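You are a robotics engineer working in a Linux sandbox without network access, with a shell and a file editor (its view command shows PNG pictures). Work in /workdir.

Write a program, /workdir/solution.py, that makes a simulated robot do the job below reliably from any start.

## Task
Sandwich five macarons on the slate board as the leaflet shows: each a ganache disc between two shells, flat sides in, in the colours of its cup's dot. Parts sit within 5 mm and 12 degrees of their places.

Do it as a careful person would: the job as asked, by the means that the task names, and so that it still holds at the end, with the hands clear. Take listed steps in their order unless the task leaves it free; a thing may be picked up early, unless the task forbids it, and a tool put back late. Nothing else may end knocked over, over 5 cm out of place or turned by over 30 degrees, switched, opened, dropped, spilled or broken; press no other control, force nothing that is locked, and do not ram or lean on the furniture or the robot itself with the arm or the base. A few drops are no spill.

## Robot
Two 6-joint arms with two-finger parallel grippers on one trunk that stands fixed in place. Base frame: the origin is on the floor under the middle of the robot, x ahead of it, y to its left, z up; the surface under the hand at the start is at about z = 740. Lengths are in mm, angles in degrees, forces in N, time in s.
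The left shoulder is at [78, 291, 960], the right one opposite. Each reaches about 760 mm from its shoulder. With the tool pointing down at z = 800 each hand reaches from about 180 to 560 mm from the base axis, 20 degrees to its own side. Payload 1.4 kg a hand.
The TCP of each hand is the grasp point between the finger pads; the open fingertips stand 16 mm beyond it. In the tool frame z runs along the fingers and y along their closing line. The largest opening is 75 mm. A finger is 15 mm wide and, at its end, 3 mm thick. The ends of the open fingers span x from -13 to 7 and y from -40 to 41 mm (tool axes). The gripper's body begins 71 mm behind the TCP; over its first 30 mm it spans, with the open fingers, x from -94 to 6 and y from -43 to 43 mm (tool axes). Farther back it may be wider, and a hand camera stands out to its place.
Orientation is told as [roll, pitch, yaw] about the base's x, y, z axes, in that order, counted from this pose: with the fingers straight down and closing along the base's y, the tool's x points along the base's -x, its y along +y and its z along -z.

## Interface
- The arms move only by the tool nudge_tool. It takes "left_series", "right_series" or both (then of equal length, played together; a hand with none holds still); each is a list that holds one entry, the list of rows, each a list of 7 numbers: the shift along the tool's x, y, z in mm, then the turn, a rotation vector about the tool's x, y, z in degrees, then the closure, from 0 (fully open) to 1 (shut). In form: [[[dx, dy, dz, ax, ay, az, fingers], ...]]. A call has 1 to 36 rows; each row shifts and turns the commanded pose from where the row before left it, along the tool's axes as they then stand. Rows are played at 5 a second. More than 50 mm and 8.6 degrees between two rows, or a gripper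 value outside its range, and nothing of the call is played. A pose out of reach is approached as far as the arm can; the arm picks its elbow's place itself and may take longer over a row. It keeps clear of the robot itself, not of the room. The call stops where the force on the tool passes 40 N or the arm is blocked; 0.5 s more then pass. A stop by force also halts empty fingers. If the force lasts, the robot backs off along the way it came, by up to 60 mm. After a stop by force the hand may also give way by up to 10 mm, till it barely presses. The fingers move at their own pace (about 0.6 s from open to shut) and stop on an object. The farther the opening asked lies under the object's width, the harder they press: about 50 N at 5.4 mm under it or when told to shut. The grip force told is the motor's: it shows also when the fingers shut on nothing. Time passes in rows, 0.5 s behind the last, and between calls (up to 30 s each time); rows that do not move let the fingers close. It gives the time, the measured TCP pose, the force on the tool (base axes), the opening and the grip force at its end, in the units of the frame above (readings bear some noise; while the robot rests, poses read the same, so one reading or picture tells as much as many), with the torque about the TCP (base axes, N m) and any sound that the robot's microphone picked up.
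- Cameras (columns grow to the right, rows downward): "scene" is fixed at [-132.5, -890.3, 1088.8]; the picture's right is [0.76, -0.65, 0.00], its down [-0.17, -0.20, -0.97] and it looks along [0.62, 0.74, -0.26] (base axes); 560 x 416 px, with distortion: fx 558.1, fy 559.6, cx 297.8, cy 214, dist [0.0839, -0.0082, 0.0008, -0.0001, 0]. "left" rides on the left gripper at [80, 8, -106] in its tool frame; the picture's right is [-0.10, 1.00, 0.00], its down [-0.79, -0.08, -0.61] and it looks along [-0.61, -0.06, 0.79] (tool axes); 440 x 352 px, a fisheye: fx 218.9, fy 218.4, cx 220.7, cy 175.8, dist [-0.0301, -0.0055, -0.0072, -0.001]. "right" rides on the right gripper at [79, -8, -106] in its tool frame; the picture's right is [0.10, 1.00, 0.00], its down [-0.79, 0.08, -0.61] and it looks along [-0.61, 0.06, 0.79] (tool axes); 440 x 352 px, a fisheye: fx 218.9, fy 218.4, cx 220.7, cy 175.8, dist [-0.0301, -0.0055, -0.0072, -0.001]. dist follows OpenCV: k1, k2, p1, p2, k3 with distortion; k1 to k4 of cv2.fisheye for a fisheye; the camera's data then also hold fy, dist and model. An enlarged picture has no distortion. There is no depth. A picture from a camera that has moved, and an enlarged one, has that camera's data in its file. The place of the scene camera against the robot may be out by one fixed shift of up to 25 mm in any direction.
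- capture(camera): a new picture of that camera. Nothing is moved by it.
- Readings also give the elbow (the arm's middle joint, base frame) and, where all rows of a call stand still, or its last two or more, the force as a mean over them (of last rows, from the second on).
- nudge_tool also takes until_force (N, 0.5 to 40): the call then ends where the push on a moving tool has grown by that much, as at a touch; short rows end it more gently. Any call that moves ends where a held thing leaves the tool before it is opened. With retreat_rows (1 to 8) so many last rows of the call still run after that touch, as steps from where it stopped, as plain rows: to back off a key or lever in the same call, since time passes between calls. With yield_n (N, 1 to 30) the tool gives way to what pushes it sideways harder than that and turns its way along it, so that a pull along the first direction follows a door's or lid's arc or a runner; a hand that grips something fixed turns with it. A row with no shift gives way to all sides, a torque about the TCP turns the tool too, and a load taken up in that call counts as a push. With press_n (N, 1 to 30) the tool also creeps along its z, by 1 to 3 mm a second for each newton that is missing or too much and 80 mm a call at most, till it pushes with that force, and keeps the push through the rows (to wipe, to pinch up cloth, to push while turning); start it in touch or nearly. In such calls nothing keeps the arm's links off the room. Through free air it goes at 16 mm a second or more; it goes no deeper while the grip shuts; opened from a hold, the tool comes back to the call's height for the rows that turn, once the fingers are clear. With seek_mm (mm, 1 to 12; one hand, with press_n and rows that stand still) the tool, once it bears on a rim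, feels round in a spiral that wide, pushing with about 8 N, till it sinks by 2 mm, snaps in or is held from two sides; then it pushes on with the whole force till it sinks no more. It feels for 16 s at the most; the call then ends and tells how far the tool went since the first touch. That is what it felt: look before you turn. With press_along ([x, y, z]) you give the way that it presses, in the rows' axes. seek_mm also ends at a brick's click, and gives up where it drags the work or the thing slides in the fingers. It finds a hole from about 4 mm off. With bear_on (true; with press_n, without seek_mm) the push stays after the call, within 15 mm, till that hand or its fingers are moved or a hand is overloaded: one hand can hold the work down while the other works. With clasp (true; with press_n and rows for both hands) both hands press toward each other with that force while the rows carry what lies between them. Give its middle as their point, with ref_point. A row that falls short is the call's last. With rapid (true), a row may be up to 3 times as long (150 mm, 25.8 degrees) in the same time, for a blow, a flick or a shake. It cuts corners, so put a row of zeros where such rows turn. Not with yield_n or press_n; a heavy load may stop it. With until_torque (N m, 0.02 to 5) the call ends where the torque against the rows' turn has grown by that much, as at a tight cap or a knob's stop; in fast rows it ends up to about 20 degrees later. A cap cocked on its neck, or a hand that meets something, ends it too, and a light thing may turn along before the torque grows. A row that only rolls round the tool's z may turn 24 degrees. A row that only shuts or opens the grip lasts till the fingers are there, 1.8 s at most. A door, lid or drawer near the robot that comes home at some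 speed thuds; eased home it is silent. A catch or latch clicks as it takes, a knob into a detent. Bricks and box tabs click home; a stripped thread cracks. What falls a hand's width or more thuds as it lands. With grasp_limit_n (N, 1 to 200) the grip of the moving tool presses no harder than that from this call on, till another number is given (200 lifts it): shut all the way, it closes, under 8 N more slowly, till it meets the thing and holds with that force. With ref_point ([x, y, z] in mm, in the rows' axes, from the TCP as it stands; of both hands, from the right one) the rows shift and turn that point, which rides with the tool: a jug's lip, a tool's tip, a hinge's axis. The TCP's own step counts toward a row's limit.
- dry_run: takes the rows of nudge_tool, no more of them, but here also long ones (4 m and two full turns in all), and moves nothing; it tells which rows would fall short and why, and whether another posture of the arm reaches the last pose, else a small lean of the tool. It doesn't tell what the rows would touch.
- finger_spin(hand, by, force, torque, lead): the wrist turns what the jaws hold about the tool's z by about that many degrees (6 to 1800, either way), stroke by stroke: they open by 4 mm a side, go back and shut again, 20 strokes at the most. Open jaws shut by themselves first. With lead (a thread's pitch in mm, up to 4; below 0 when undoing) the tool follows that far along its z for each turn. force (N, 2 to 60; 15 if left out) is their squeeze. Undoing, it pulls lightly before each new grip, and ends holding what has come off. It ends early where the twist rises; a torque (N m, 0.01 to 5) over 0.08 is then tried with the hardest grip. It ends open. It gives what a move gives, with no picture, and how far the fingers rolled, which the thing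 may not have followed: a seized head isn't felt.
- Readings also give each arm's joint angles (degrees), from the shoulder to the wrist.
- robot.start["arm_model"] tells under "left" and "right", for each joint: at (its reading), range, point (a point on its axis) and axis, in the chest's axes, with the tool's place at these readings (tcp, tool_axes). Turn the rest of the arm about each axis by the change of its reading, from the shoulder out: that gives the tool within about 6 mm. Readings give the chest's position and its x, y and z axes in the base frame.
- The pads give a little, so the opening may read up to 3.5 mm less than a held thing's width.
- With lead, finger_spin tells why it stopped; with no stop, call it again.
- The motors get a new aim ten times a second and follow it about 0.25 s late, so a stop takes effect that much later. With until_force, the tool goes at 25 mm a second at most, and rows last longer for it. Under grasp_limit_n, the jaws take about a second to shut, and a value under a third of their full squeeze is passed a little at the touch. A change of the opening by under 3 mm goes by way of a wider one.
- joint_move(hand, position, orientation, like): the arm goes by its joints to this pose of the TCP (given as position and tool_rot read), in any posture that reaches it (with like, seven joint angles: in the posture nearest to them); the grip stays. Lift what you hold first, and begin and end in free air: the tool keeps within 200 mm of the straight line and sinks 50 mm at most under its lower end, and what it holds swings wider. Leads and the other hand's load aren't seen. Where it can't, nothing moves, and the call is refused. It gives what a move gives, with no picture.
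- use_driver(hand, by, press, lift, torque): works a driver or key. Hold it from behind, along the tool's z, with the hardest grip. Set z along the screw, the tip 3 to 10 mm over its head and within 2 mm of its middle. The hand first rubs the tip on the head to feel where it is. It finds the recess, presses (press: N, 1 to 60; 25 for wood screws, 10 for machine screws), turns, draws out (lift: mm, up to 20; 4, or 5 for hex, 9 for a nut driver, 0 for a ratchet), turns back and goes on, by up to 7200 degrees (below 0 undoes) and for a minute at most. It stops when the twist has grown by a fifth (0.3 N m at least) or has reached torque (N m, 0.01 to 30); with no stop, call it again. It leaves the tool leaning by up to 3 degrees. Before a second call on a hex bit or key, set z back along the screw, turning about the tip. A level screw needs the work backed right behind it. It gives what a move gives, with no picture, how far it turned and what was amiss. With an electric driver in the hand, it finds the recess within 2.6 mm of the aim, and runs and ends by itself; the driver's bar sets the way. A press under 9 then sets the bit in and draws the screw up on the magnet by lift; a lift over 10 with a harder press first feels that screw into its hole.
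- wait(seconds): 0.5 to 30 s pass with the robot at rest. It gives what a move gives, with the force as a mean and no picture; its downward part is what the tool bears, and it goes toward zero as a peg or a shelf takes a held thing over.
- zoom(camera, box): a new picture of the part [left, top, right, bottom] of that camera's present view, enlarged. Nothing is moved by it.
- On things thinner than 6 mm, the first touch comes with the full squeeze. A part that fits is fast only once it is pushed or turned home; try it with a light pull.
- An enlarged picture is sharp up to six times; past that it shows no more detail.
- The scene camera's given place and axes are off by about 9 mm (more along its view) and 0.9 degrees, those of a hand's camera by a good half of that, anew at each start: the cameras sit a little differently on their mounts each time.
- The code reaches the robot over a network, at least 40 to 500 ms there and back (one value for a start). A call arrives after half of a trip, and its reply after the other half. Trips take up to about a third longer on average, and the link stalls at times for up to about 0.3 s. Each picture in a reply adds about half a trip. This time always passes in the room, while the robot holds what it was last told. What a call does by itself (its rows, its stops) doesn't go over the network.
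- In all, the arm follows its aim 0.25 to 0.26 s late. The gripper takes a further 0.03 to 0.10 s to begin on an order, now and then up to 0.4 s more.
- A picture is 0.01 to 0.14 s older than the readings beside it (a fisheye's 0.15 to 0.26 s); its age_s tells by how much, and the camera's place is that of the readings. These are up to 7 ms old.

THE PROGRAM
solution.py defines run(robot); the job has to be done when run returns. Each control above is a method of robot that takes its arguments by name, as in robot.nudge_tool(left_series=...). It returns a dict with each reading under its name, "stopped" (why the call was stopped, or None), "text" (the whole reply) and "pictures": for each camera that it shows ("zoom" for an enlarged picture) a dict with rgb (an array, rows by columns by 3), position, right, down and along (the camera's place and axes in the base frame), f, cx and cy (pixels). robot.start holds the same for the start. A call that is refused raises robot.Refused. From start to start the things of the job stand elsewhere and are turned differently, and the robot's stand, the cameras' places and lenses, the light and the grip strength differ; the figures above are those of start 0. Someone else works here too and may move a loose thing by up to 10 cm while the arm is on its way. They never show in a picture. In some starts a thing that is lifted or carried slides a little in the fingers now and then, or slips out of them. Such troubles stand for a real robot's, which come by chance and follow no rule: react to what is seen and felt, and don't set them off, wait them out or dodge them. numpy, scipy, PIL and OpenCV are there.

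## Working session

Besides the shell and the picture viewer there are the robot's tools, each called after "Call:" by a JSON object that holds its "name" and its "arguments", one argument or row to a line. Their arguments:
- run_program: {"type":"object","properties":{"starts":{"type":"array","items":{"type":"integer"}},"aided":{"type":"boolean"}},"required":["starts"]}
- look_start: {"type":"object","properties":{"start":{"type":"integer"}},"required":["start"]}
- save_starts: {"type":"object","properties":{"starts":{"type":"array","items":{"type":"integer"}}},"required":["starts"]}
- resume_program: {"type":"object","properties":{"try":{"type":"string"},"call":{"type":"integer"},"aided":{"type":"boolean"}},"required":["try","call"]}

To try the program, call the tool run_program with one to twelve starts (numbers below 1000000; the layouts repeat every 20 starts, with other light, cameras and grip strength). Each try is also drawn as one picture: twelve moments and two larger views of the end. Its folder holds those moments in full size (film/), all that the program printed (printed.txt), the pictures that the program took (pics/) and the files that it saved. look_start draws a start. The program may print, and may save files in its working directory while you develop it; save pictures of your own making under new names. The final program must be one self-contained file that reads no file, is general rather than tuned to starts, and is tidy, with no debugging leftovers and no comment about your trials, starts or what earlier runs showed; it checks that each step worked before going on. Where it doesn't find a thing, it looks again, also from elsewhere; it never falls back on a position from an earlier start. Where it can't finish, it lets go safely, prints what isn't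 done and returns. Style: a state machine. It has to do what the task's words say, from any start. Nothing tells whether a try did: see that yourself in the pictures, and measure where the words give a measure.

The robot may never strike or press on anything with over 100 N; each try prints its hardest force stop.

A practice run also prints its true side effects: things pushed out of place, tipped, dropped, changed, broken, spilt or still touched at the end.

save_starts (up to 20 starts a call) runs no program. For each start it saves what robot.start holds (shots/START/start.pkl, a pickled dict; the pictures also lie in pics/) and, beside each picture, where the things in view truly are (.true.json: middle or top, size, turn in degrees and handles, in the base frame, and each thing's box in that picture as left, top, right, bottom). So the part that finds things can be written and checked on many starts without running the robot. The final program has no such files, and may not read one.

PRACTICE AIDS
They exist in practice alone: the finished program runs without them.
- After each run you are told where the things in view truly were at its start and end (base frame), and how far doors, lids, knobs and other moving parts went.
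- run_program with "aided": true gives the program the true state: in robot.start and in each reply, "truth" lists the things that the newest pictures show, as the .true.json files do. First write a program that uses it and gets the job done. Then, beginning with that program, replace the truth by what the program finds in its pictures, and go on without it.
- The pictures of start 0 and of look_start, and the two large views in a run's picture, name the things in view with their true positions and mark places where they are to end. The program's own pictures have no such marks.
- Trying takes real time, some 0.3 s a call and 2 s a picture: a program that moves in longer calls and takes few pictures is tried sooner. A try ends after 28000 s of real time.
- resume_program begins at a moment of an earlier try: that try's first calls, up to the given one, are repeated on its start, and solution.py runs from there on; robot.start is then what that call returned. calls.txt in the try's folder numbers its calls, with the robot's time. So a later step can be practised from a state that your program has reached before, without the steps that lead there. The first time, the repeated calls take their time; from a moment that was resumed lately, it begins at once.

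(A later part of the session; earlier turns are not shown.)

```bash
cd /workdir && cat src/c_vision.py
```

```text
# ------------------------------------------------------------------ pictures

class View:
    """A hand camera's picture, the arm's angles, and the camera's true pose as far as it is known."""

    def __init__(self, picture, q, opening):
        self.rgb = picture['rgb'].astype(np.float32)
        self.focal = np.array([picture['f'], picture.get('fy', picture['f'])])
        self.middle = np.array([picture['cx'], picture['cy']]) - 0.5
        self.fisheye = picture['dist'] if picture.get('model') == 'fisheye' else None
        self.q, self.opening = q, opening
        self.drift = np.zeros(6)
        self.pos = self.rot = None
        self.gripper = self.cover = None
        self.sightings = []

    def _stretch(self, angle):
        k, a2 = self.fisheye, np.minimum(angle ** 2, 1.7)
        return 1 + a2 * (k[0] + a2 * (k[1] + a2 * (k[2] + a2 * k[3])))

    def pixels(self, points):
        local = (np.asarray(points, float) - self.pos) @ self.rot
        if self.fisheye is None:
            flat = local[..., :2] / np.maximum(local[..., 2:], 0.05 * np.linalg.norm(local, axis=-1, keepdims=True))
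            return flat * self.focal + self.middle
        radius = np.maximum(np.linalg.norm(local[..., :2], axis=-1, keepdims=True), 1e-9)
        angle = np.arctan2(radius, local[..., 2:])
        return local[..., :2] / radius * angle * self._stretch(angle) * self.focal + self.middle

    def rays(self, pixels):
        flat = (np.asarray(pixels, float) - self.middle) / self.focal
        radius = np.maximum(np.linalg.norm(flat, axis=-1, keepdims=True), 1e-9)
        angle = np.arctan(radius)
        if self.fisheye is not None:
            for _ in range(8):
                angle = radius / self._stretch(angle)
        return np.concatenate([flat / radius * np.sin(angle), np.cos(angle)], -1) @ self.rot.T

    def on_plane(self, pixels, z):
        rays = self.rays(pixels)
        return self.pos + rays * (z - self.pos[2]) / np.minimum(rays[..., 2:], -0.02)

    def colours(self, pixels):
        grid = np.asarray(pixels, np.float32).reshape(-1, pixels.shape[-2], 2)
        return cv2.remap(self.rgb, grid, None, cv2.INTER_LINEAR).reshape(pixels.shape[:-1] + (3,))

    def pixels_per_mm(self, point):
        return self.focal[0] / norm(point - self.pos)

    def _fill(self, points, level, margin):
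        hull = cv2.convexHull(np.round(self.pixels(points)).astype(np.int32))
        cv2.fillConvexPoly(self.cover, hull, level)
        cv2.polylines(self.cover, [hull], True, level, max(1, int(2 * margin * self.pixels_per_mm(points.mean(0)))))

    def level(self, centre):
        """Of two things that overlap in the picture, the one with the higher level hides the other."""
        return float(centre[2] - 0.01 * gap(centre, self.pos))

    def block_out(self, things=()):
        """Note what the gripper and these (kind, centre) things hide."""
        self.cover = np.zeros(self.rgb.shape[:2], np.float32)
        for kind, centre in sorted(things, key=lambda thing: self.level(thing[1])):
            self._fill(SHAPES[kind] + centre, self.level(centre), 1.0)
        for corners in self.gripper:
            self._fill(corners, 1e4, 1.0)
        if self.fisheye is not None:
            rows, columns = np.indices(self.cover.shape)
            self.cover[np.hypot(columns - self.middle[0], rows - self.middle[1]) > 0.97 * self.focal[0]] = 1e4

    def shows(self, pixels, level=1e3):
        """Which pixels lie in the picture with nothing of a higher level in front."""
        size = np.array(self.cover.shape[::-1])
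        index = np.clip(np.round(pixels), 0, size - 1).astype(int)
        inside = ((pixels > 1) & (pixels < size - 2)).all(-1)
        return inside & (self.cover[index[..., 1], index[..., 0]] < level + 0.2)

    def ring(self, centre, radius, count=24):
        """Pixels of a level circle."""
        angles = np.linspace(0, 2 * np.pi, count, endpoint=False)
        return self.pixels(centre + radius * np.c_[np.cos(angles), np.sin(angles), np.zeros(count)])

    def colour_around(self, centre, radius, level=1e3):
        """Median colour on a level circle, or None where too little of it shows."""
        pixels = self.ring(centre, radius)
        seen = self.shows(pixels, level)
        return np.median(self.colours(pixels)[seen], 0) if seen.mean() > 0.3 else None


def chroma(rgb):
    return (rgb + 4) / np.sum(rgb + 4, axis=-1, keepdims=True)


def unlikeness(rgb, name):
    """How far a colour lies from a named one, whatever the exposure; under 1 is a fair match."""
    gains = np.geomspace(0.5, 1.9, 30)
    shades = np.minimum(np.outer(gains, COLOURS[name]), 255)
    return float(np.min(np.linalg.norm(chroma(shades) - chroma(rgb), axis=1) / 0.05
                        + np.abs(np.log(shades.sum(1) / (rgb.sum() + 1))) / 0.3 + np.log(gains) ** 2 / 0.6))


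def name_each(colours, names):
    """Give every list of colour readings its own name, so that they fit best together."""
    names = list(names)
    _, picks = linear_sum_assignment([[np.mean([unlikeness(rgb, name) for rgb in readings]) for name in names]
                                      for readings in colours])
    return [names[i] for i in picks]


def akin(rgb, other):
    """Whether two colours may be the same one under another exposure."""
    a, b = chroma(rgb) - 1 / 3, chroma(other) - 1 / 3
    return norm(a - b) < 0.03 + 0.65 * max(norm(a), norm(b))


@dataclass
class Blob:
    """A round patch: a disc of any kind, a cup's dot or a cup's rim."""
    sort: str
    centre: np.ndarray
    width: float
    colour: np.ndarray
    flaw: float


def find_blobs(view, slack=0.15):
    """The round patches in a picture whose sizes are right within this share."""
    smooth = cv2.GaussianBlur(view.rgb, (0, 0), 0.7)
    hue, saturation, value = cv2.split(cv2.cvtColor(smooth / 255, cv2.COLOR_RGB2HSV))
    masks = [((hue - low) % 360 < high - low) & (saturation > least) & (value > 0.1)
             for (low, high), leasts in HUE_BANDS for least in leasts]
    masks += [(smooth.min(2) > level) & (saturation < 0.3) for level in WHITE_LEVELS]
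    blobs = [_as_blob(view, contour, slack) for mask in masks
             for contour in cv2.findContours(mask.astype(np.uint8), cv2.RETR_LIST, cv2.CHAIN_APPROX_NONE)[0]]
    kept = []
    for blob in sorted(filter(None, blobs), key=lambda b: b.flaw):
        if all(gap(blob.centre, other.centre) > 0.5 * other.width for other in kept):
            kept.append(blob)
    return kept


def _as_blob(view, contour, slack):
    area = -cv2.contourArea(contour, True)      # holes run the other way round
    if area < 40 or area < 0.88 * cv2.contourArea(cv2.convexHull(contour)):
        return None
    pixels, z = contour[:, 0].astype(float), USUAL_Z['disc']
    points = view.on_plane(pixels, z)
    centre = points.mean(0)
    slope = gap(centre, view.pos) / (view.pos[2] - z)
    if slope > 3 or view.shows(pixels, view.level(centre + 4 * UP)).mean() < 0.85:
        return None
    along = heading(bearing(centre - view.pos))
    frame = np.array([along, np.cross(UP, along)])
    local = (points - centre) @ frame.T
    length, width = np.ptp(local, axis=0) + 0.7 / view.pixels_per_mm(centre)
    fill = cv2.contourArea(local.astype(np.float32)) / (np.pi / 4 * np.prod(np.ptp(local, axis=0)) + 1e-6)
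    if not (15 < width < 70 and 0.88 < fill < 1.12 and 1 - slack < length / width < 1 + slack + 0.22 * slope):
        return None
    centre = centre + (local.max(0) + local.min(0)) / 2 @ frame
    core, colour, ground = (view.colour_around(centre, share * width) for share in (0.08, 0.4, 0.62))
    sort = None if core is None or colour is None or ground is None else _sort_of(core, colour, ground, width)
    if sort is None or abs(np.log(width / DIAMETER[sort])) > slack + 0.04:
        return None
    centre = view.on_plane(view.pixels(centre), USUAL_Z[sort])
    return Blob(sort, centre, width, colour, abs(fill - 1) + abs(np.log(width / DIAMETER[sort])))


def _sort_of(core, colour, ground, width):
    white = colour.min() > 0.8 * colour.max()
    stands_out = ground.sum() < 0.88 * colour.sum()
    if white and core.sum() < 0.55 * colour.sum() and width > 33:
        return 'rim'
    if norm(np.log((core + 20) / (colour + 20))) < 0.3 and width > 29:
        return 'disc' if stands_out or colour.min() < 0.9 * colour.max() else None
    return 'dot' if stands_out else None


@dataclass
class Sighting:
    """A thing's middle as measured in one picture: in the camera's frame, with its weights."""
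    local: np.ndarray
    weights: np.ndarray
    share: float = 1.0          # of the whole outline, the part that fitted
    agreement: float = 1.0      # of the visible outline, the part that fitted
    colour: np.ndarray = None
    mark: object = None         # what was seen,
    spot: np.ndarray = None     # and which point of it (x and y in its own frame, z as it is)

    def centre(self, view):
        return view.pos + view.rot @ self.local

    def centre_at(self, view, z):
        """The middle, if it lies at height z, and by how many spreads its size disagrees with that."""
        centre = self.centre(view)
        rise = np.linalg.solve(self.weights.T @ self.weights, view.rot[2])
        spread = rise @ view.rot[2] + 0.8 ** 2
        return centre + view.rot @ rise * (z - centre[2]) / spread, (centre[2] - z) / np.sqrt(spread)


def rough_sighting(view, blob, mark):
    """A blob as a sighting of a mark; its size tells its distance."""
    ray = blob.centre - view.pos
    sight, distance = ray / norm(ray), norm(view.on_plane(view.pixels(blob.centre), USUAL_Z['disc']) - view.pos)
    along = np.outer(sight, sight)
    weights = (np.eye(3) - along) / (1 + 1 / view.pixels_per_mm(blob.centre)) + along / (0.05 * distance)
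    return Sighting(sight * distance * DIAMETER[blob.sort] / blob.width @ view.rot, weights @ view.rot,
                    mark=mark, spot=USUAL_Z[blob.sort] * UP)


def outline(view, kind, centre, count=56):
    """Points spaced round a shape's top face: their offsets from its middle, pixels and outward normals."""
    shape = FACES[kind]
    pixels = view.pixels(shape + centre)
    hull = cv2.convexHull(pixels.astype(np.float32), returnPoints=False)[:, 0]
    hull = np.r_[hull, hull[0]]
    run = np.r_[0, np.cumsum(np.linalg.norm(np.diff(pixels[hull], axis=0), axis=1))]
    stops = np.linspace(0, run[-1], count, endpoint=False)
    offsets = np.array([np.interp(stops, run, column) for column in shape[hull].T]).T
    pixels = view.pixels(offsets + centre)
    tangents = np.roll(pixels, -1, 0) - np.roll(pixels, 1, 0)
    normals = tangents[:, ::-1] * [1, -1] / (np.linalg.norm(tangents, axis=1, keepdims=True) + 1e-9)
    return offsets, pixels, normals * np.sign(np.sum(normals * (pixels - pixels.mean(0))))


def find_edges(view, pixels, normals, reach, colour, kind):
    """Where along each normal the thing ends (in pixels), and whether that is clear.

    A coloured part ends where its hue ends, so that shade and shadow don't count.
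    Without a colour, the steepest fall into the dark is taken."""
    steps = np.arange(-reach - 2, reach + 2.01, 0.5)
    strip = view.colours(pixels[:, None] + normals[:, None] * steps[:, None])
    change = np.pad(strip[:, 2:] - strip[:, :-2], ((0, 0), (1, 1), (0, 0)))
    index, rows = np.arange(len(steps)), np.arange(len(pixels))
    if colour is None:
        strength = -change.sum(2) / np.sqrt(3)
        end = np.argmax(strength / (strip.sum(2) + 10) ** 2, 1) - 1.5
    else:
        strength = np.linalg.norm(change, axis=2)
        end = np.argmin(np.cumsum(_foreignness(strip, colour, kind) - 0.5, 1), 1) + 0.5
    peak = np.argmax(strength * (np.abs(index - end[:, None]) <= 3), 1)
    top = strength[rows, peak]
    weights = np.maximum(strength - 0.5 * top[:, None], 0) * (np.abs(index - peak[:, None]) <= 3)
    clear = (top > 4) & (peak > 2) & (peak < len(steps) - 3)
    return (weights * steps).sum(1) / np.maximum(weights.sum(1), 1e-6), clear


def _foreignness(strip, colour, kind):
    """0 where a colour may be the part's own, lit or shaded; 1 where it is not.  Strips run outward."""
    own, tints = chroma(colour) - 0.333, chroma(strip) - 0.333
    light = strip.sum(2)
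    ratio = light / np.clip(light[:, :4].mean(1, keepdims=True), 0.75 * colour.sum(), 1.6 * colour.sum())
    if kind == 'ganache' and norm(own) < 0.055 and colour.min() > 0.6 * colour.max():
        darkest = 0.8 if colour.min() < 245 else 0.95
        return np.clip(np.maximum(np.linalg.norm(tints - own, axis=2) / 0.07, 0.5 + (darkest - ratio) / 0.3), 0, 1)
    darkest = 0.68 if kind == 'lower' else 0.0
    along = tints @ own / norm(own)
    across = np.linalg.norm(tints - along[..., None] * own / norm(own), axis=2)
    paler = (1 - along / norm(own)) / 0.75
    other_hue = across / (0.035 + 0.45 * np.maximum(along, 0))
    return np.clip(np.max([paler, other_hue, (ratio - 1.15) / 0.5, 0.5 + (darkest - ratio) / 0.4], 0), 0, 1)


def fit_outline(view, kind, guess, reach=4.0):
    """Fit a shape's outline to the picture's edges, from a guess at most reach mm off.

    On the near side an edge may be the top's brink or the bottom of the flank, whichever it is closer to."""
    centre, level = np.array(guess, float), view.level(guess)
    scale = view.pixels_per_mm(centre)
    if (centre - view.pos) @ view.rot[:, 2] < 40 or scale * DIAMETER[kind] < 11:
        return None
    colour = None
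    if kind in LAYERS:
        colour = view.colour_around(centre + UP * HALF_HEIGHT[kind] * 0.8, 11, level)
        if colour is None:
            return None
    tolerance = 0.35 + (0.3 if kind in LAYERS else 0.1) * scale
    for span, leeway in ((reach, 0.1), (reach / 2, 0.5), (1.2, 8)):
        offsets, pixels, normals = outline(view, kind, centre)
        flank = np.subtract(*[(view.pixels(shapes[kind] + centre) @ normals.T).max(0) for shapes in (SHAPES, FACES)])
        shifts, clear = find_edges(view, pixels + normals * flank[:, None] / 2, normals,
                                   max(2.5, span * scale) + flank.max() / 2, colour, kind)
        shifts += flank / 2
        seen = np.all([view.shows(pixels + normals * step[:, None], level)
                       for step in (0 * flank - 2, flank / 2, flank + 2)], 0)
        use = seen & clear
        if use.sum() < 12:
            return None
        jac = np.array([((view.pixels(offsets + centre + axis) - pixels) * normals).sum(1) for axis in np.eye(3)]).T
        jac, shifts, flank, step = jac[use], shifts[use], flank[use], np.zeros(3)
        for width in tolerance * np.array([8, 4, 3, 2, 1.5, 1, 1, 1]):
            edges = shifts - flank * (shifts - jac @ step > flank / 2)
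            weights = 1 / (1 + ((edges - jac @ step) / width) ** 2) ** 2 / (1 + (flank / width / 2) ** 2 * (width > tolerance))
            normal = jac.T @ (jac * weights[:, None])
            step = np.linalg.solve(normal + np.diag(width / np.array([8, 8, leeway])) ** 2, jac.T @ (weights * edges))
        centre = centre + step
    fitted = np.sum(np.abs(edges - jac @ step) < 2 * tolerance)
    distance = norm(centre - view.pos)
    sight = (centre - view.pos) / distance
    size_error = (0.12 + 0.25 / scale) / (DIAMETER[kind] / 2)
    spread = (np.linalg.inv(normal / (1.5 * tolerance) ** 2 + np.eye(3) / 50 ** 2)
              + np.eye(3) * (0.1 + 0.2 / scale) ** 2 + np.outer(sight, sight) * (size_error * distance) ** 2)
    weights = np.linalg.cholesky(np.linalg.inv(spread)).T @ view.rot
    return Sighting((centre - view.pos) @ view.rot, weights, fitted / len(pixels), fitted / seen.sum(), colour)


def flatness(view, centre, colour):
    """Up to 1 for a shell that lies flat side up, down to -1 for one dome up; 0 where the view doesn't tell.

    The flat side's brink is ruffled, so the far edge is rough; a dome hides that brink and looks smooth."""
    scale, steepness = view.pixels_per_mm(centre), (view.pos - centre)[2] / norm(view.pos - centre)
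    angles = np.linspace(-70, 70, 141)
    outward = heading(bearing(centre - view.pos) + angles)
    brink = centre + 4.5 * UP + 20 * outward
    pixels = view.pixels(brink)
    normals = view.pixels(brink + outward) - pixels
    stretch = np.linalg.norm(normals, axis=1)
    normals /= stretch[:, None]
    shifts, clear = find_edges(view, pixels, normals, 2.5 * scale, colour, 'upper')
    clear &= view.shows(pixels + 2 * normals, view.level(centre))
    if clear.mean() < 0.7 or not 0.45 < steepness < 0.95:
        return 0.0
    radii = (shifts / stretch)[clear]
    ruffle = radii - np.polyval(np.polyfit(angles[clear], radii, 4), angles[clear])
    ruffle = np.convolve(ruffle, np.ones(5) / 5, 'valid')
    roughness = np.percentile(np.abs(ruffle), 70) + 1e-3
    grain = 0.02 + 0.06 / (scale * steepness)
    ruffled = np.hypot(grain, 0.17)
    verdict = np.log(roughness ** 2 / (grain * ruffled)) / np.log(ruffled / grain)
    return float(np.clip(verdict, -1, 1) * np.clip(scale - 0.7, 0, 1))


def find_fingertips(views, mount_pos, mount_rot):
    """The fingertips' middle in the camera's frame, from close-ups of the open fingers on a light ground."""
    step = 0.2
    xs, ys = np.arange(-22, 32, step), np.arange(-62, 62, step)
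    plane = np.stack(np.broadcast_arrays(xs[:, None], ys, FINGERTIP[2]), -1)
    local = (plane - mount_pos) @ mount_rot
    light = np.max([view.colours(view.pixels(view.pos + local @ view.rot.T)).mean(2) for view in views], 0)
    finger, ground = np.percentile(light[:20], 8), np.median(light)
    if ground < 1.8 * finger:
        return None
    dark = cv2.morphologyEx((light < (finger + ground) / 2).astype(np.uint8), cv2.MORPH_OPEN, np.ones((5, 5)))
    labels = cv2.connectedComponents(dark)[1]
    corners = []
    for side in (-1, 1):
        rooted = labels[0][(labels[0] > 0) & (side * ys > 15)]
        if not len(rooted):
            return None
        mask = labels == np.bincount(rooted).argmax()
        apex = np.nonzero(mask.any(1))[0].max()
        rows = mask[max(apex - int(7 / step), 0):max(apex - int(2 / step), 1)]
        if rows.sum(1).max() * step > 14:
            return None
        corners.append([xs[apex], side * (np.median([np.min(side * ys[row]) for row in rows]) - step / 2)])
    (x_a, y_a), (x_b, y_b) = corners
    scale = views[0].opening / (y_b - y_a)
    if abs(x_a - x_b) > 2.5 or not 0.85 < scale < 1.15:
        return None
    return scale * (np.array([[(x_a + x_b) / 2, (y_a + y_b) / 2, FINGERTIP[2]]]) - mount_pos) @ mount_rot
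```

```bash
cd /workdir && cat src/d_calib.py src/e_hand.py src/g_plan.py
```

```text
# --------------------------------------------------------------- calibration

@dataclass(eq=False)
class Mark:
    """A thing's place for as long as it lies still; it ties the pictures of that time together."""
    centre: np.ndarray
    yaw: float = 0.0
    anchor: np.ndarray = None       # its place as the leading hand sees it


class Calibration:
    """What one arm's readings truly mean, learnt from the pictures of its camera.

    The flaws are: joint offsets, the sag of three joints under load, shift and lean of the
    arm's base, turn and shift of the camera's mount.  Each picture also has a small drift."""

    USUAL = np.r_[np.zeros(6), 0.06, 0.08, 0.5, np.zeros(11)]
    SPREAD = np.r_[[3.5] * 6, 0.05, 0.06, 0.3, [8] * 3, [1.2] * 2, [0.6] * 3, [5] * 3]
    DRIFT = np.r_[[0.15] * 3, [0.5] * 3]
    RECENT = 10

    def __init__(self, chain, mount_pos, mount_rot, leads):
        self.chain, self.mount_pos, self.mount_rot, self.leads = chain, mount_pos, mount_rot, leads
        self.flaws, self.drift = self.USUAL.copy(), np.zeros(6)
        self.survey, self.recent = [], []
        self.fingertips = None

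    def _loads(self, q):
        """Gravity's torque on shoulder, elbow and wrist, in N m."""
        tcp, rot, points, axes = self.chain.forward(q)
        shoulder, elbow, wrist, knuckle = np.moveaxis(points, -2, 0)[1:5]
        masses = [(1.5, (shoulder + elbow) / 2), (1.0, (elbow + wrist) / 2), (0.4, knuckle),
                  (0.9, tcp + rot @ [-44, 0, -110])]
        return np.stack([sum(np.sum(np.cross(place - points[..., j, :], -0.00981 * mass * UP) * axes[..., j, :], -1)
                             for mass, place in masses[j - 1:]) for j in (1, 2, 3)], -1)

    def _tool(self, q, flaws, drift):
        sag = (flaws[..., 6:9] * self._loads(q)) @ np.eye(6)[1:4]
        tcp, rot = self.chain.forward(q + flaws[..., :6] + sag)[:2]
        lean = turn(flaws[..., 12:14] @ np.eye(3)[:2])
        tcp = self.chain.shoulder + apply(lean, tcp - self.chain.shoulder) + flaws[..., 9:12]
        return tcp + drift[..., 3:], turn(drift[..., :3]) @ lean @ rot

    def _mount(self, flaws):
        return self.mount_pos + flaws[..., 17:20], self.mount_rot @ turn(flaws[..., 14:17])

    def fingertip_pose(self, q):
        """Where the fingertips truly are at these readings, and the true tool axes."""
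        tcp, rot = self._tool(q, self.flaws, self.drift)
        return tcp + rot @ FINGERTIP, rot

    def readings_for(self, tip, rot, rounds=3):
        """The TCP and tool axes that are read when the fingertips truly have this pose."""
        read_pos, read_rot = tip - rot @ FINGERTIP, rot
        for _ in range(rounds):
            q = self.chain.inverse(read_pos, read_rot)[0]
            reached_pos, reached_rot = self.chain.forward(q)[:2]
            true_tip, true_rot = self.fingertip_pose(q)
            read_rot = rot @ flip(true_rot) @ reached_rot
            read_pos = reached_pos + (tip - rot @ FINGERTIP) - (true_tip - true_rot @ FINGERTIP)
        return read_pos, read_rot

    def place(self, view):
        """Give a view its true pose and the shape of the gripper in it."""
        tcp, rot = self._tool(view.q, self.flaws, view.drift)
        mount_pos, mount_rot = self._mount(self.flaws)
        view.pos, view.rot = tcp + rot @ mount_pos, rot @ mount_rot
        fingers = [(corners + [0, view.opening / 2, 0]) * [1, side, 1] for corners in FINGER_ENDS for side in (1, -1)]
        view.gripper = [tcp + corners @ rot.T for corners in fingers + [GRIPPER_BODY]]

    def learn(self, view):
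        """Add a picture taken at work; from now on its drift counts."""
        if view.sightings:
            self.recent = self.recent[1 - self.RECENT:] + [view]
            self.solve((6, 3, 3))
        self.drift = view.drift

    def solve(self, tolerances=(30, 15, 8, 5, 3, 3)):
        """Fit flaws, drifts and marks to all sightings; those many spreads off count little."""
        views = self.survey + self.recent
        owners = np.array([i for i, view in enumerate(views) for _ in view.sightings], int)
        sightings = [sighting for view in views for sighting in view.sightings]
        if not sightings:
            return
        marks = list(dict.fromkeys(sighting.mark for sighting in sightings))
        targets = np.array([marks.index(sighting.mark) for sighting in sightings])
        anchored = [i for i, mark in enumerate(marks) if mark.anchor is not None and not self.leads]
        anchors = np.reshape([marks[i].anchor for i in anchored], (-1, 3))
        spots, measured, weights = (np.array([getattr(sighting, name) for sighting in sightings])
                                    for name in ('spot', 'local', 'weights'))
        q = np.array([view.q for view in views])
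        places = np.ravel([[*mark.centre[:2], mark.yaw] for mark in marks])
        usual = np.r_[self.USUAL, np.zeros(6 * len(views)), places]
        spread = np.r_[self.SPREAD, np.tile(self.DRIFT, len(views)), np.full(len(places), 200.0)]

        def unpack(values):
            flaws, drifts, poses = np.split(values, [20, 20 + 6 * len(views)], 1)
            return flaws[:, None], drifts.reshape(len(values), -1, 6), poses.reshape(len(values), -1, 3)

        def misses(values):
            flaws, drifts, poses = unpack(values)
            tcp, rot = self._tool(q, flaws, drifts)
            mount_pos, mount_rot = self._mount(flaws)
            camera_pos, camera_rot = tcp + apply(rot, mount_pos), rot @ mount_rot
            points = (poses * [1, 1, 0])[:, targets] + apply(turn(poses[..., 2:] * UP)[:, targets], spots)
            local = apply(flip(camera_rot)[:, owners], points - camera_pos[:, owners])
            found = [apply(weights, local - measured), (poses[:, anchored] - anchors) / [2, 2, 0.7]]
            if self.fingertips is not None:
                found.append((apply(flip(mount_rot), FINGERTIP - mount_pos) - self.fingertips) / 0.2)
            return np.concatenate(found, 1)

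        values = np.r_[self.flaws, np.ravel([view.drift for view in views]), places]
        flaws, drifts, poses = unpack(robust_fit(misses, values, usual, spread, tolerances)[None])
        self.flaws = flaws[0, 0]
        for view, drift in zip(views, drifts[0]):
            view.drift = drift
            self.place(view)
        for mark, pose in zip(marks, poses[0]):
            mark.centre, mark.yaw = at_height(pose, 0), pose[2]
            if self.leads:
                mark.anchor = pose


def robust_fit(misses, values, usual, spread, tolerances):
    """Gauss-Newton with a prior.  misses maps a stack of values to a stack of rows of three."""
    probes = np.vstack([np.zeros(len(values)), 1e-4 * np.diag(spread)])
    for tolerance in tolerances:
        rows = misses(values + probes)
        rows = rows / np.sqrt(1 + np.sum(rows[0] ** 2, -1, keepdims=True) / tolerance ** 2)
        jac = (rows[1:] - rows[0]).reshape(len(values), -1) / 1e-4
        slope = jac @ rows[0].ravel() + (values - usual) / spread
        values = values - spread * np.linalg.solve(jac @ jac.T + np.eye(len(values)), slope)
    return values


# --------------------------------------------------------------------- hands

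@dataclass
class Stance:
    """Where the fingertips are, which way the hand faces and how far its fingers lean forward."""
    tip: np.ndarray
    yaw: float
    pitch: float

    @property
    def rot(self):
        return attitude(self.yaw, self.pitch)

    def at(self, z):
        return Stance(at_height(self.tip, z), self.yaw, self.pitch)


def stance_of(x, y, z, yaw, pitch):
    return Stance(np.array([x, y, z], float), yaw, pitch)


def camera_axes(picture):
    return Rotation.from_matrix(np.array([picture['right'], picture['down'], picture['along']]).T).as_matrix()


class Hand:
    """One arm with its gripper and its camera."""

    def __init__(self, robot, side):
        self.robot, self.side = robot, side
        self.chain = Chain(robot.start['arm_model'][side], np.array(robot.start['chest position']))
        self.closure = 0.0
        self.lag = np.zeros(6)      # of the joints behind their commands
        self._note(robot.start)
        picture = robot.start['pictures'][side]
        self.camera_bias = picture['position'] - (self.read_pos + self.read_rot @ CAMERA_MOUNT[side])
        self.model = Calibration(self.chain, CAMERA_MOUNT[side], self.read_rot.T @ camera_axes(picture),
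                                 leads=side == 'right')
        self.park = stance_of(*PARKS[side])
        self.park_angles = self.chain.inverse(self.park.tip, self.park.rot)[0]

    def _note(self, reply):
        self.read_pos = np.array(reply[f'{self.side}_position'], float)
        self.read_rot = Rotation.from_euler('xyz', reply[f'{self.side}_tool_rot'], degrees=True).as_matrix() @ TOOL_DOWN
        self.opening = reply[f'{self.side}_grip_width']

    def angles(self):
        return self.chain.inverse(self.read_pos, self.read_rot)[0]

    def pose(self):
        """The true place of the fingertips and the true tool axes."""
        return self.model.fingertip_pose(self.angles())

    def stance(self):
        tip, rot = self.pose()
        yaw = bearing(np.cross(rot[:, 1], UP))
        return Stance(tip, yaw, float(np.degrees(np.arctan2(rot[:, 2] @ heading(yaw), -rot[2, 2]))))

    def _play(self, rows, **options):
        """Play rows; False if they were stopped or fell short."""
        for first in range(0, len(rows), 36):
            series = [[[*map(float, row), self.closure] for row in rows[first:first + 36]]]
            reply = self.robot.nudge_tool(**{f'{self.side}_series': series}, **options)
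            self._note(reply)
            dbg(' move', self.side[0], len(rows), options, 't', reply['clock'], 'F', reply[f'{self.side}_wrist_force'], 'w', self.opening, reply[f'{self.side}_grasp_force'], reply['stopped'] or '', [k for k in reply if 'reach' in k] or '')  #dbg
            if reply['stopped'] or any('out of reach' in key for key in reply):
                return False
        return True

    def _arrival(self, q, stance):
        """The joint angles at a stance, coming straight from the angles q; notes how the joints will lag there."""
        start_pos, start_rot = self.chain.forward(q)[:2]
        pos, rot = self.model.readings_for(stance.tip, stance.rot)
        share = np.array([[0.5], [0.8], [0.95], [1.0]])
        path = self.chain.inverse(start_pos + (pos - start_pos) * share,
                                  turn(rotvec(rot @ start_rot.T) * share) @ start_rot)[0]
        for step in np.diff([q, *path], axis=0):
            self.lag = np.clip(self.lag - 4 * step, -PLAY, PLAY)
        return path[-1]

    def move(self, stances, pace=1.0, rest=1, **options):
        """Go through these stances on straight lines, easing in and out at each; False if stopped on the way."""
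        rows, q = [], self.angles()
        for stance in stances:
            pos, rot = self.chain.forward(q - self.lag)[:2]
            q = self._arrival(q, stance)
            goal_pos, goal_rot = self.chain.forward(q - self.lag)[:2]
            shift, twist = rot.T @ (goal_pos - pos), rotvec(rot.T @ goal_rot)
            count = int(np.ceil(1.5 * max(norm(shift) / 48, norm(twist) / 8.4, 0.01) / pace))
            share = np.linspace(0, 1, count + 1)
            share = share ** 2 * (3 - 2 * share)
            rows += [np.r_[turn(twist * a).T @ shift, twist] * (b - a) for a, b in zip(share, share[1:])]
        done = self._play(rows + [np.zeros(6)] * rest, **options)
        self.lag = np.clip(self.lag + 0.35 * (self.angles() - q), -PLAY, PLAY) if done else np.zeros(6)
        dbg('   to', stance.tip, round(stance.yaw), round(stance.pitch), 'miss', self.pose()[0] - stance.tip)  #dbg
        return done

    def ease_down(self, stance):
        """Go down to a stance in shortening steps, each making up for the last; False at a touch."""
        for above in (4.0, 1.0, 0.0):
            step = stance.at(stance.tip[2] + above)
            if self.pose()[0][2] > step.tip[2] + 0.7 and not self.move([step], 0.2, until_force=TOUCH_FORCE):
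                return False
        return True

    def set_opening(self, width):
        """The fingers go to this width with the next move."""
        self.closure = float(np.clip(1 - width / FULL_OPENING, 0, 1))

    def grip(self, width):
        self.set_opening(width)
        self._play([np.zeros(6)] * 2, grasp_limit_n=GRIP_FORCE)

    def look(self, close_up=False):
        if close_up:
            picture = self.robot.zoom(camera=self.side, box=CLOSE_UP)['pictures']['zoom']
        else:
            picture = self.robot.capture(camera=self.side)['pictures'][self.side]
        self.read_rot = camera_axes(picture) @ self.model.mount_rot.T
        self.read_pos = picture['position'] - self.camera_bias - self.read_rot @ self.model.mount_pos
        view = View(picture, self.angles(), self.opening)
        self.model.place(view)
        view.block_out()
        return view


# ------------------------------------------------------------------ planning

def grasp_tip(kind, centre, yaw, pitch):
    """Where the fingertips go to hold a part by its widest line (also for stacks of angles)."""
    ahead = np.asarray(5.5 - 0.11 * pitch)[..., None] * heading(yaw)
    return centre - ahead + (TIP_HEIGHT[kind] - HALF_HEIGHT[kind]) * UP


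def box_distance(points, low, high):
    return np.linalg.norm(np.maximum(np.maximum(low - points, points - high), 0), axis=-1)


def line_distance(points, a, b):
    share = np.clip(np.sum((points - a) * (b - a), -1) / np.sum((b - a) ** 2, -1), 0, 1)
    return np.linalg.norm(points - a - share[..., None] * (b - a), axis=-1)


@dataclass
class Transfer:
    """One part's way in one hand: to its cup, or to a free spot from where the other hand goes on."""
    part: Part
    hand: Hand
    pitch: float
    spot: np.ndarray
    cost: float


class Planner:
    """Chooses hands, stances and ways that are in reach and clear of everything."""

    def __init__(self, scene, hands):
        self.scene, self.hands = scene, hands
        self.free_up_to = 0.0
        self.failed = []        # (hand, stance) that could not be reached

    def _wall(self):
        """The wall stands somewhere behind the leaflet and behind every place where a part has lain."""
        self.free_up_to = max(self.free_up_to, self.scene.leaflet.centre[0] + 160,
                              *(part.centre[0] + 75 for part in self.scene.known_parts()))
        return self.free_up_to

    @staticmethod
    def _room_to_body(hand, q, balls):
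        """The hand's room to the stand, the shoulder and the upper arm, as the robot reckons it from its readings."""
        tcp, rot, joints, _ = hand.chain.forward(q)
        centres = tcp[:, None] + balls[:, :3] @ flip(rot)
        shoulder, elbow = joints[:, 1:2], joints[:, 2:3]
        arm = [line_distance(centres, shoulder, end) - ARM_RADIUS for end in (elbow, shoulder - 150 * UP)]
        return np.min(np.min([box_distance(centres, *PLATFORM) + 5, *arm], 0) - balls[:, 3], 1)

    def _room(self, hand, tips, rots, opening, carried):
        """For a stack of poses: the arm's room in mm (below 0 if out of reach), and the hand's room among the parts."""
        q, short = hand.chain.inverse(*hand.model.readings_for(tips, rots, 1), margin=4)
        elbow, *wrist = np.moveaxis(hand.chain.forward(q + hand.model.flaws[:6])[2], 1, 0)[2:]
        arm = np.stack([(elbow + wrist[0]) / 2, *wrist], 1) + hand.model.flaws[9:12]
        fingers = FINGER_BALLS + [0, opening / 2, 0, 0]
        balls = np.vstack([fingers, fingers * [1, -1, 1, 1], BODY_BALLS])
        centres = np.concatenate([tips[:, None] + (balls[:, :3] - FINGERTIP) @ flip(rots), arm], 1)
        radii = np.r_[balls[:, 3], [ARM_RADIUS] * 4]

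        leaflet = self.scene.leaflet
        slanted = (centres - at_height(leaflet.centre, TABLE_Z)) @ turn(leaflet.yaw * UP) @ turn([0, LEAFLET_LEAN, 0])
        other = next(h for h in self.hands if h is not hand)
        parked = other.chain.forward(other.park_angles)
        parked = np.vstack([parked[0], parked[2], (parked[2][1] + parked[2][2]) / 2])
        room = np.min([
            box_distance(slanted, [0, -LEAFLET_HALF_WIDTH, 0], [150, LEAFLET_HALF_WIDTH, LEAFLET_LENGTH]) - 10,
            box_distance(centres, *PLATFORM),
            self._wall() - centres[..., 0],
            np.linalg.norm(centres[..., None, :] - parked, axis=-1).min(-1) - 70,
            np.where(radii > 10, centres[..., 2] - RIM_Z + 5, 99)], 0) - radii
        room = np.min([room.min(1), self._room_to_body(hand, q, balls),
                       np.where(short < 1, q[:, 2] - LEAST_ELBOW, -short)], 0)

        parts = [part for part in self.scene.known_parts()
                 if part is not carried and not (carried and part.placed and part.cup is carried.cup)]
        among = [np.maximum(np.linalg.norm((centres - part.centre)[..., :2], axis=-1) - DIAMETER[part.kind] / 2,
                            centres[..., 2] - part.centre[2] - HALF_HEIGHT[part.kind]) - radii for part in parts]
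        return room, np.min(among, (0, 2))

    def ratings(self, hand, part, centre, pitches=PITCHES):
        """For each pitch, the cost of the best way to hold a part at this place, and its yaw."""
        turns = np.arange(-75.0, 76, 15)
        pitch, yaw = np.meshgrid(pitches, bearing(centre - hand.chain.shoulder) + turns, indexing='ij')
        room, among = self._room(hand, grasp_tip(part.kind, centre, yaw.ravel(), pitch.ravel()),
                                 attitude(yaw.ravel(), pitch.ravel()), DIAMETER[part.kind] + OPEN_BY, part)
        cost = np.maximum(1 - room / 25, 0) ** 2 * 3 + np.maximum(1 - among / 6, 0) ** 2 * 4
        cost = np.where((room > 0) & (among > 0), cost, np.inf).reshape(pitch.shape)
        cost = cost + ((pitch - 15) / 12) ** 2 + (turns / 45) ** 2
        for stance in (stance for other, stance in self.failed if other is hand and gap(stance.tip, centre) < 25):
            cost = cost + 4 * ((np.abs(yaw - stance.yaw) < 20) & (np.abs(pitch - stance.pitch) < 8))
        return cost.min(1), yaw[0, cost.argmin(1)]

    def best_yaw(self, hand, part, centre, pitch):
        costs, yaws = self.ratings(hand, part, centre, [pitch])
        return yaws[0] if np.isfinite(costs[0]) else None

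    def free_spots(self, part):
        """Middles for this part on spots of the trays that other parts have left."""
        others = [other.centre for other in self.scene.known_parts() if other is not part]
        return [spot + HALF_HEIGHT[part.kind] * UP for spot in self.scene.free_spots
                if all(gap(spot, centre) > 48 for centre in others)]

    def transfer(self, part):
        """The cheapest first leg of a part's way to its cup, or None."""
        picks = {hand: self.ratings(hand, part, part.centre)[0] for hand in self.hands}
        places = {hand: self.ratings(hand, part, self.scene.place_of(part))[0] for hand in self.hands}
        options = [(hand, None, picks[hand] + places[hand]) for hand in self.hands]
        if min(costs.min() for _, _, costs in options) > RELAY_COST:
            for spot in self.free_spots(part):
                stops = {hand: self.ratings(hand, part, spot)[0] for hand in self.hands}
                options += [(first, spot, picks[first] + stops[first] + RELAY_COST + np.min(stops[last] + places[last]))
                            for first, last in itertools.product(self.hands, repeat=2) if gap(spot, part.centre) > 20]
        hand, spot, costs = min(options, key=lambda option: option[2].min())
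        return Transfer(part, hand, PITCHES[costs.argmin()], spot, costs.min()) if np.isfinite(costs.min()) else None

    def lookouts(self, place, first):
        """Hands and stances from which to look for something: round its last place first, then everywhere."""
        spots = [at_height(place, HOVER_Z + 50) + [x, y, 0] for x, y in ((0, 0), (-70, 0), (0, 110), (0, -110), (80, 0))]
        spots += [np.array([x, y, HOVER_Z + 70]) + self.scene.leaflet.centre for x, y in TABLE_LOOKS]
        for spot in spots:
            for hand in sorted(self.hands, key=lambda hand: hand is not first):
                yaw, pitch = np.reshape(np.meshgrid([0.0, -30, 30, -60, 60], [10.0, 0, 25]), (2, -1))
                yaw = yaw + bearing(spot - hand.chain.shoulder)
                room = self._room(hand, np.tile(spot, (len(yaw), 1)), attitude(yaw, pitch), FULL_OPENING, None)[0]
                if room.max() > 5:
                    best = np.argmax(np.minimum(room, 20))
                    first = hand
                    yield hand, Stance(spot, yaw[best], pitch[best])
                    break

    def _lane(self, hand, y, z):
        """A stance in the free lane in front of the leaflet."""
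        tip = np.array([max(self.scene.leaflet.centre[0] - 140, 315), y, z])
        return Stance(tip, 0.7 * bearing(tip - hand.chain.shoulder), 12.0)

    def route(self, hand, goal, carried):
        """Stances that lead to a goal with room to spare, or else with the most room; None if there is none."""
        start = hand.stance()
        a, b = start.tip[1], goal.tip[1]
        detours = [[]] + [[self._lane(hand, y, z) for y in ys] for z in (HOVER_Z, HOVER_Z + 70)
                          for ys in ([(a + b) / 2], [0.75 * a + 0.25 * b], [0.25 * a + 0.75 * b], [a], [b],
                                     [0.75 * a + 0.25 * b, 0.25 * a + 0.75 * b], [a, b])]
        best, most = None, -4.0
        share = np.linspace(0, 1, 14)[:, None]
        for detour in detours:
            stops = np.array([[*s.tip, s.yaw, s.pitch] for s in [start, *detour, goal]])
            path = np.vstack([p + (q - p) * share for p, q in zip(stops, stops[1:])])
            room, among = self._room(hand, path[:, :3], attitude(path[:, 3], path[:, 4]), hand.opening, carried)
            room = np.minimum(room, 2 * among)
            if room.min() > min(25, room[0] - 2, room[-1] - 2):
                return detour + [goal]
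            if room.min() > most:
                best, most = detour + [goal], room.min()
        return best
```

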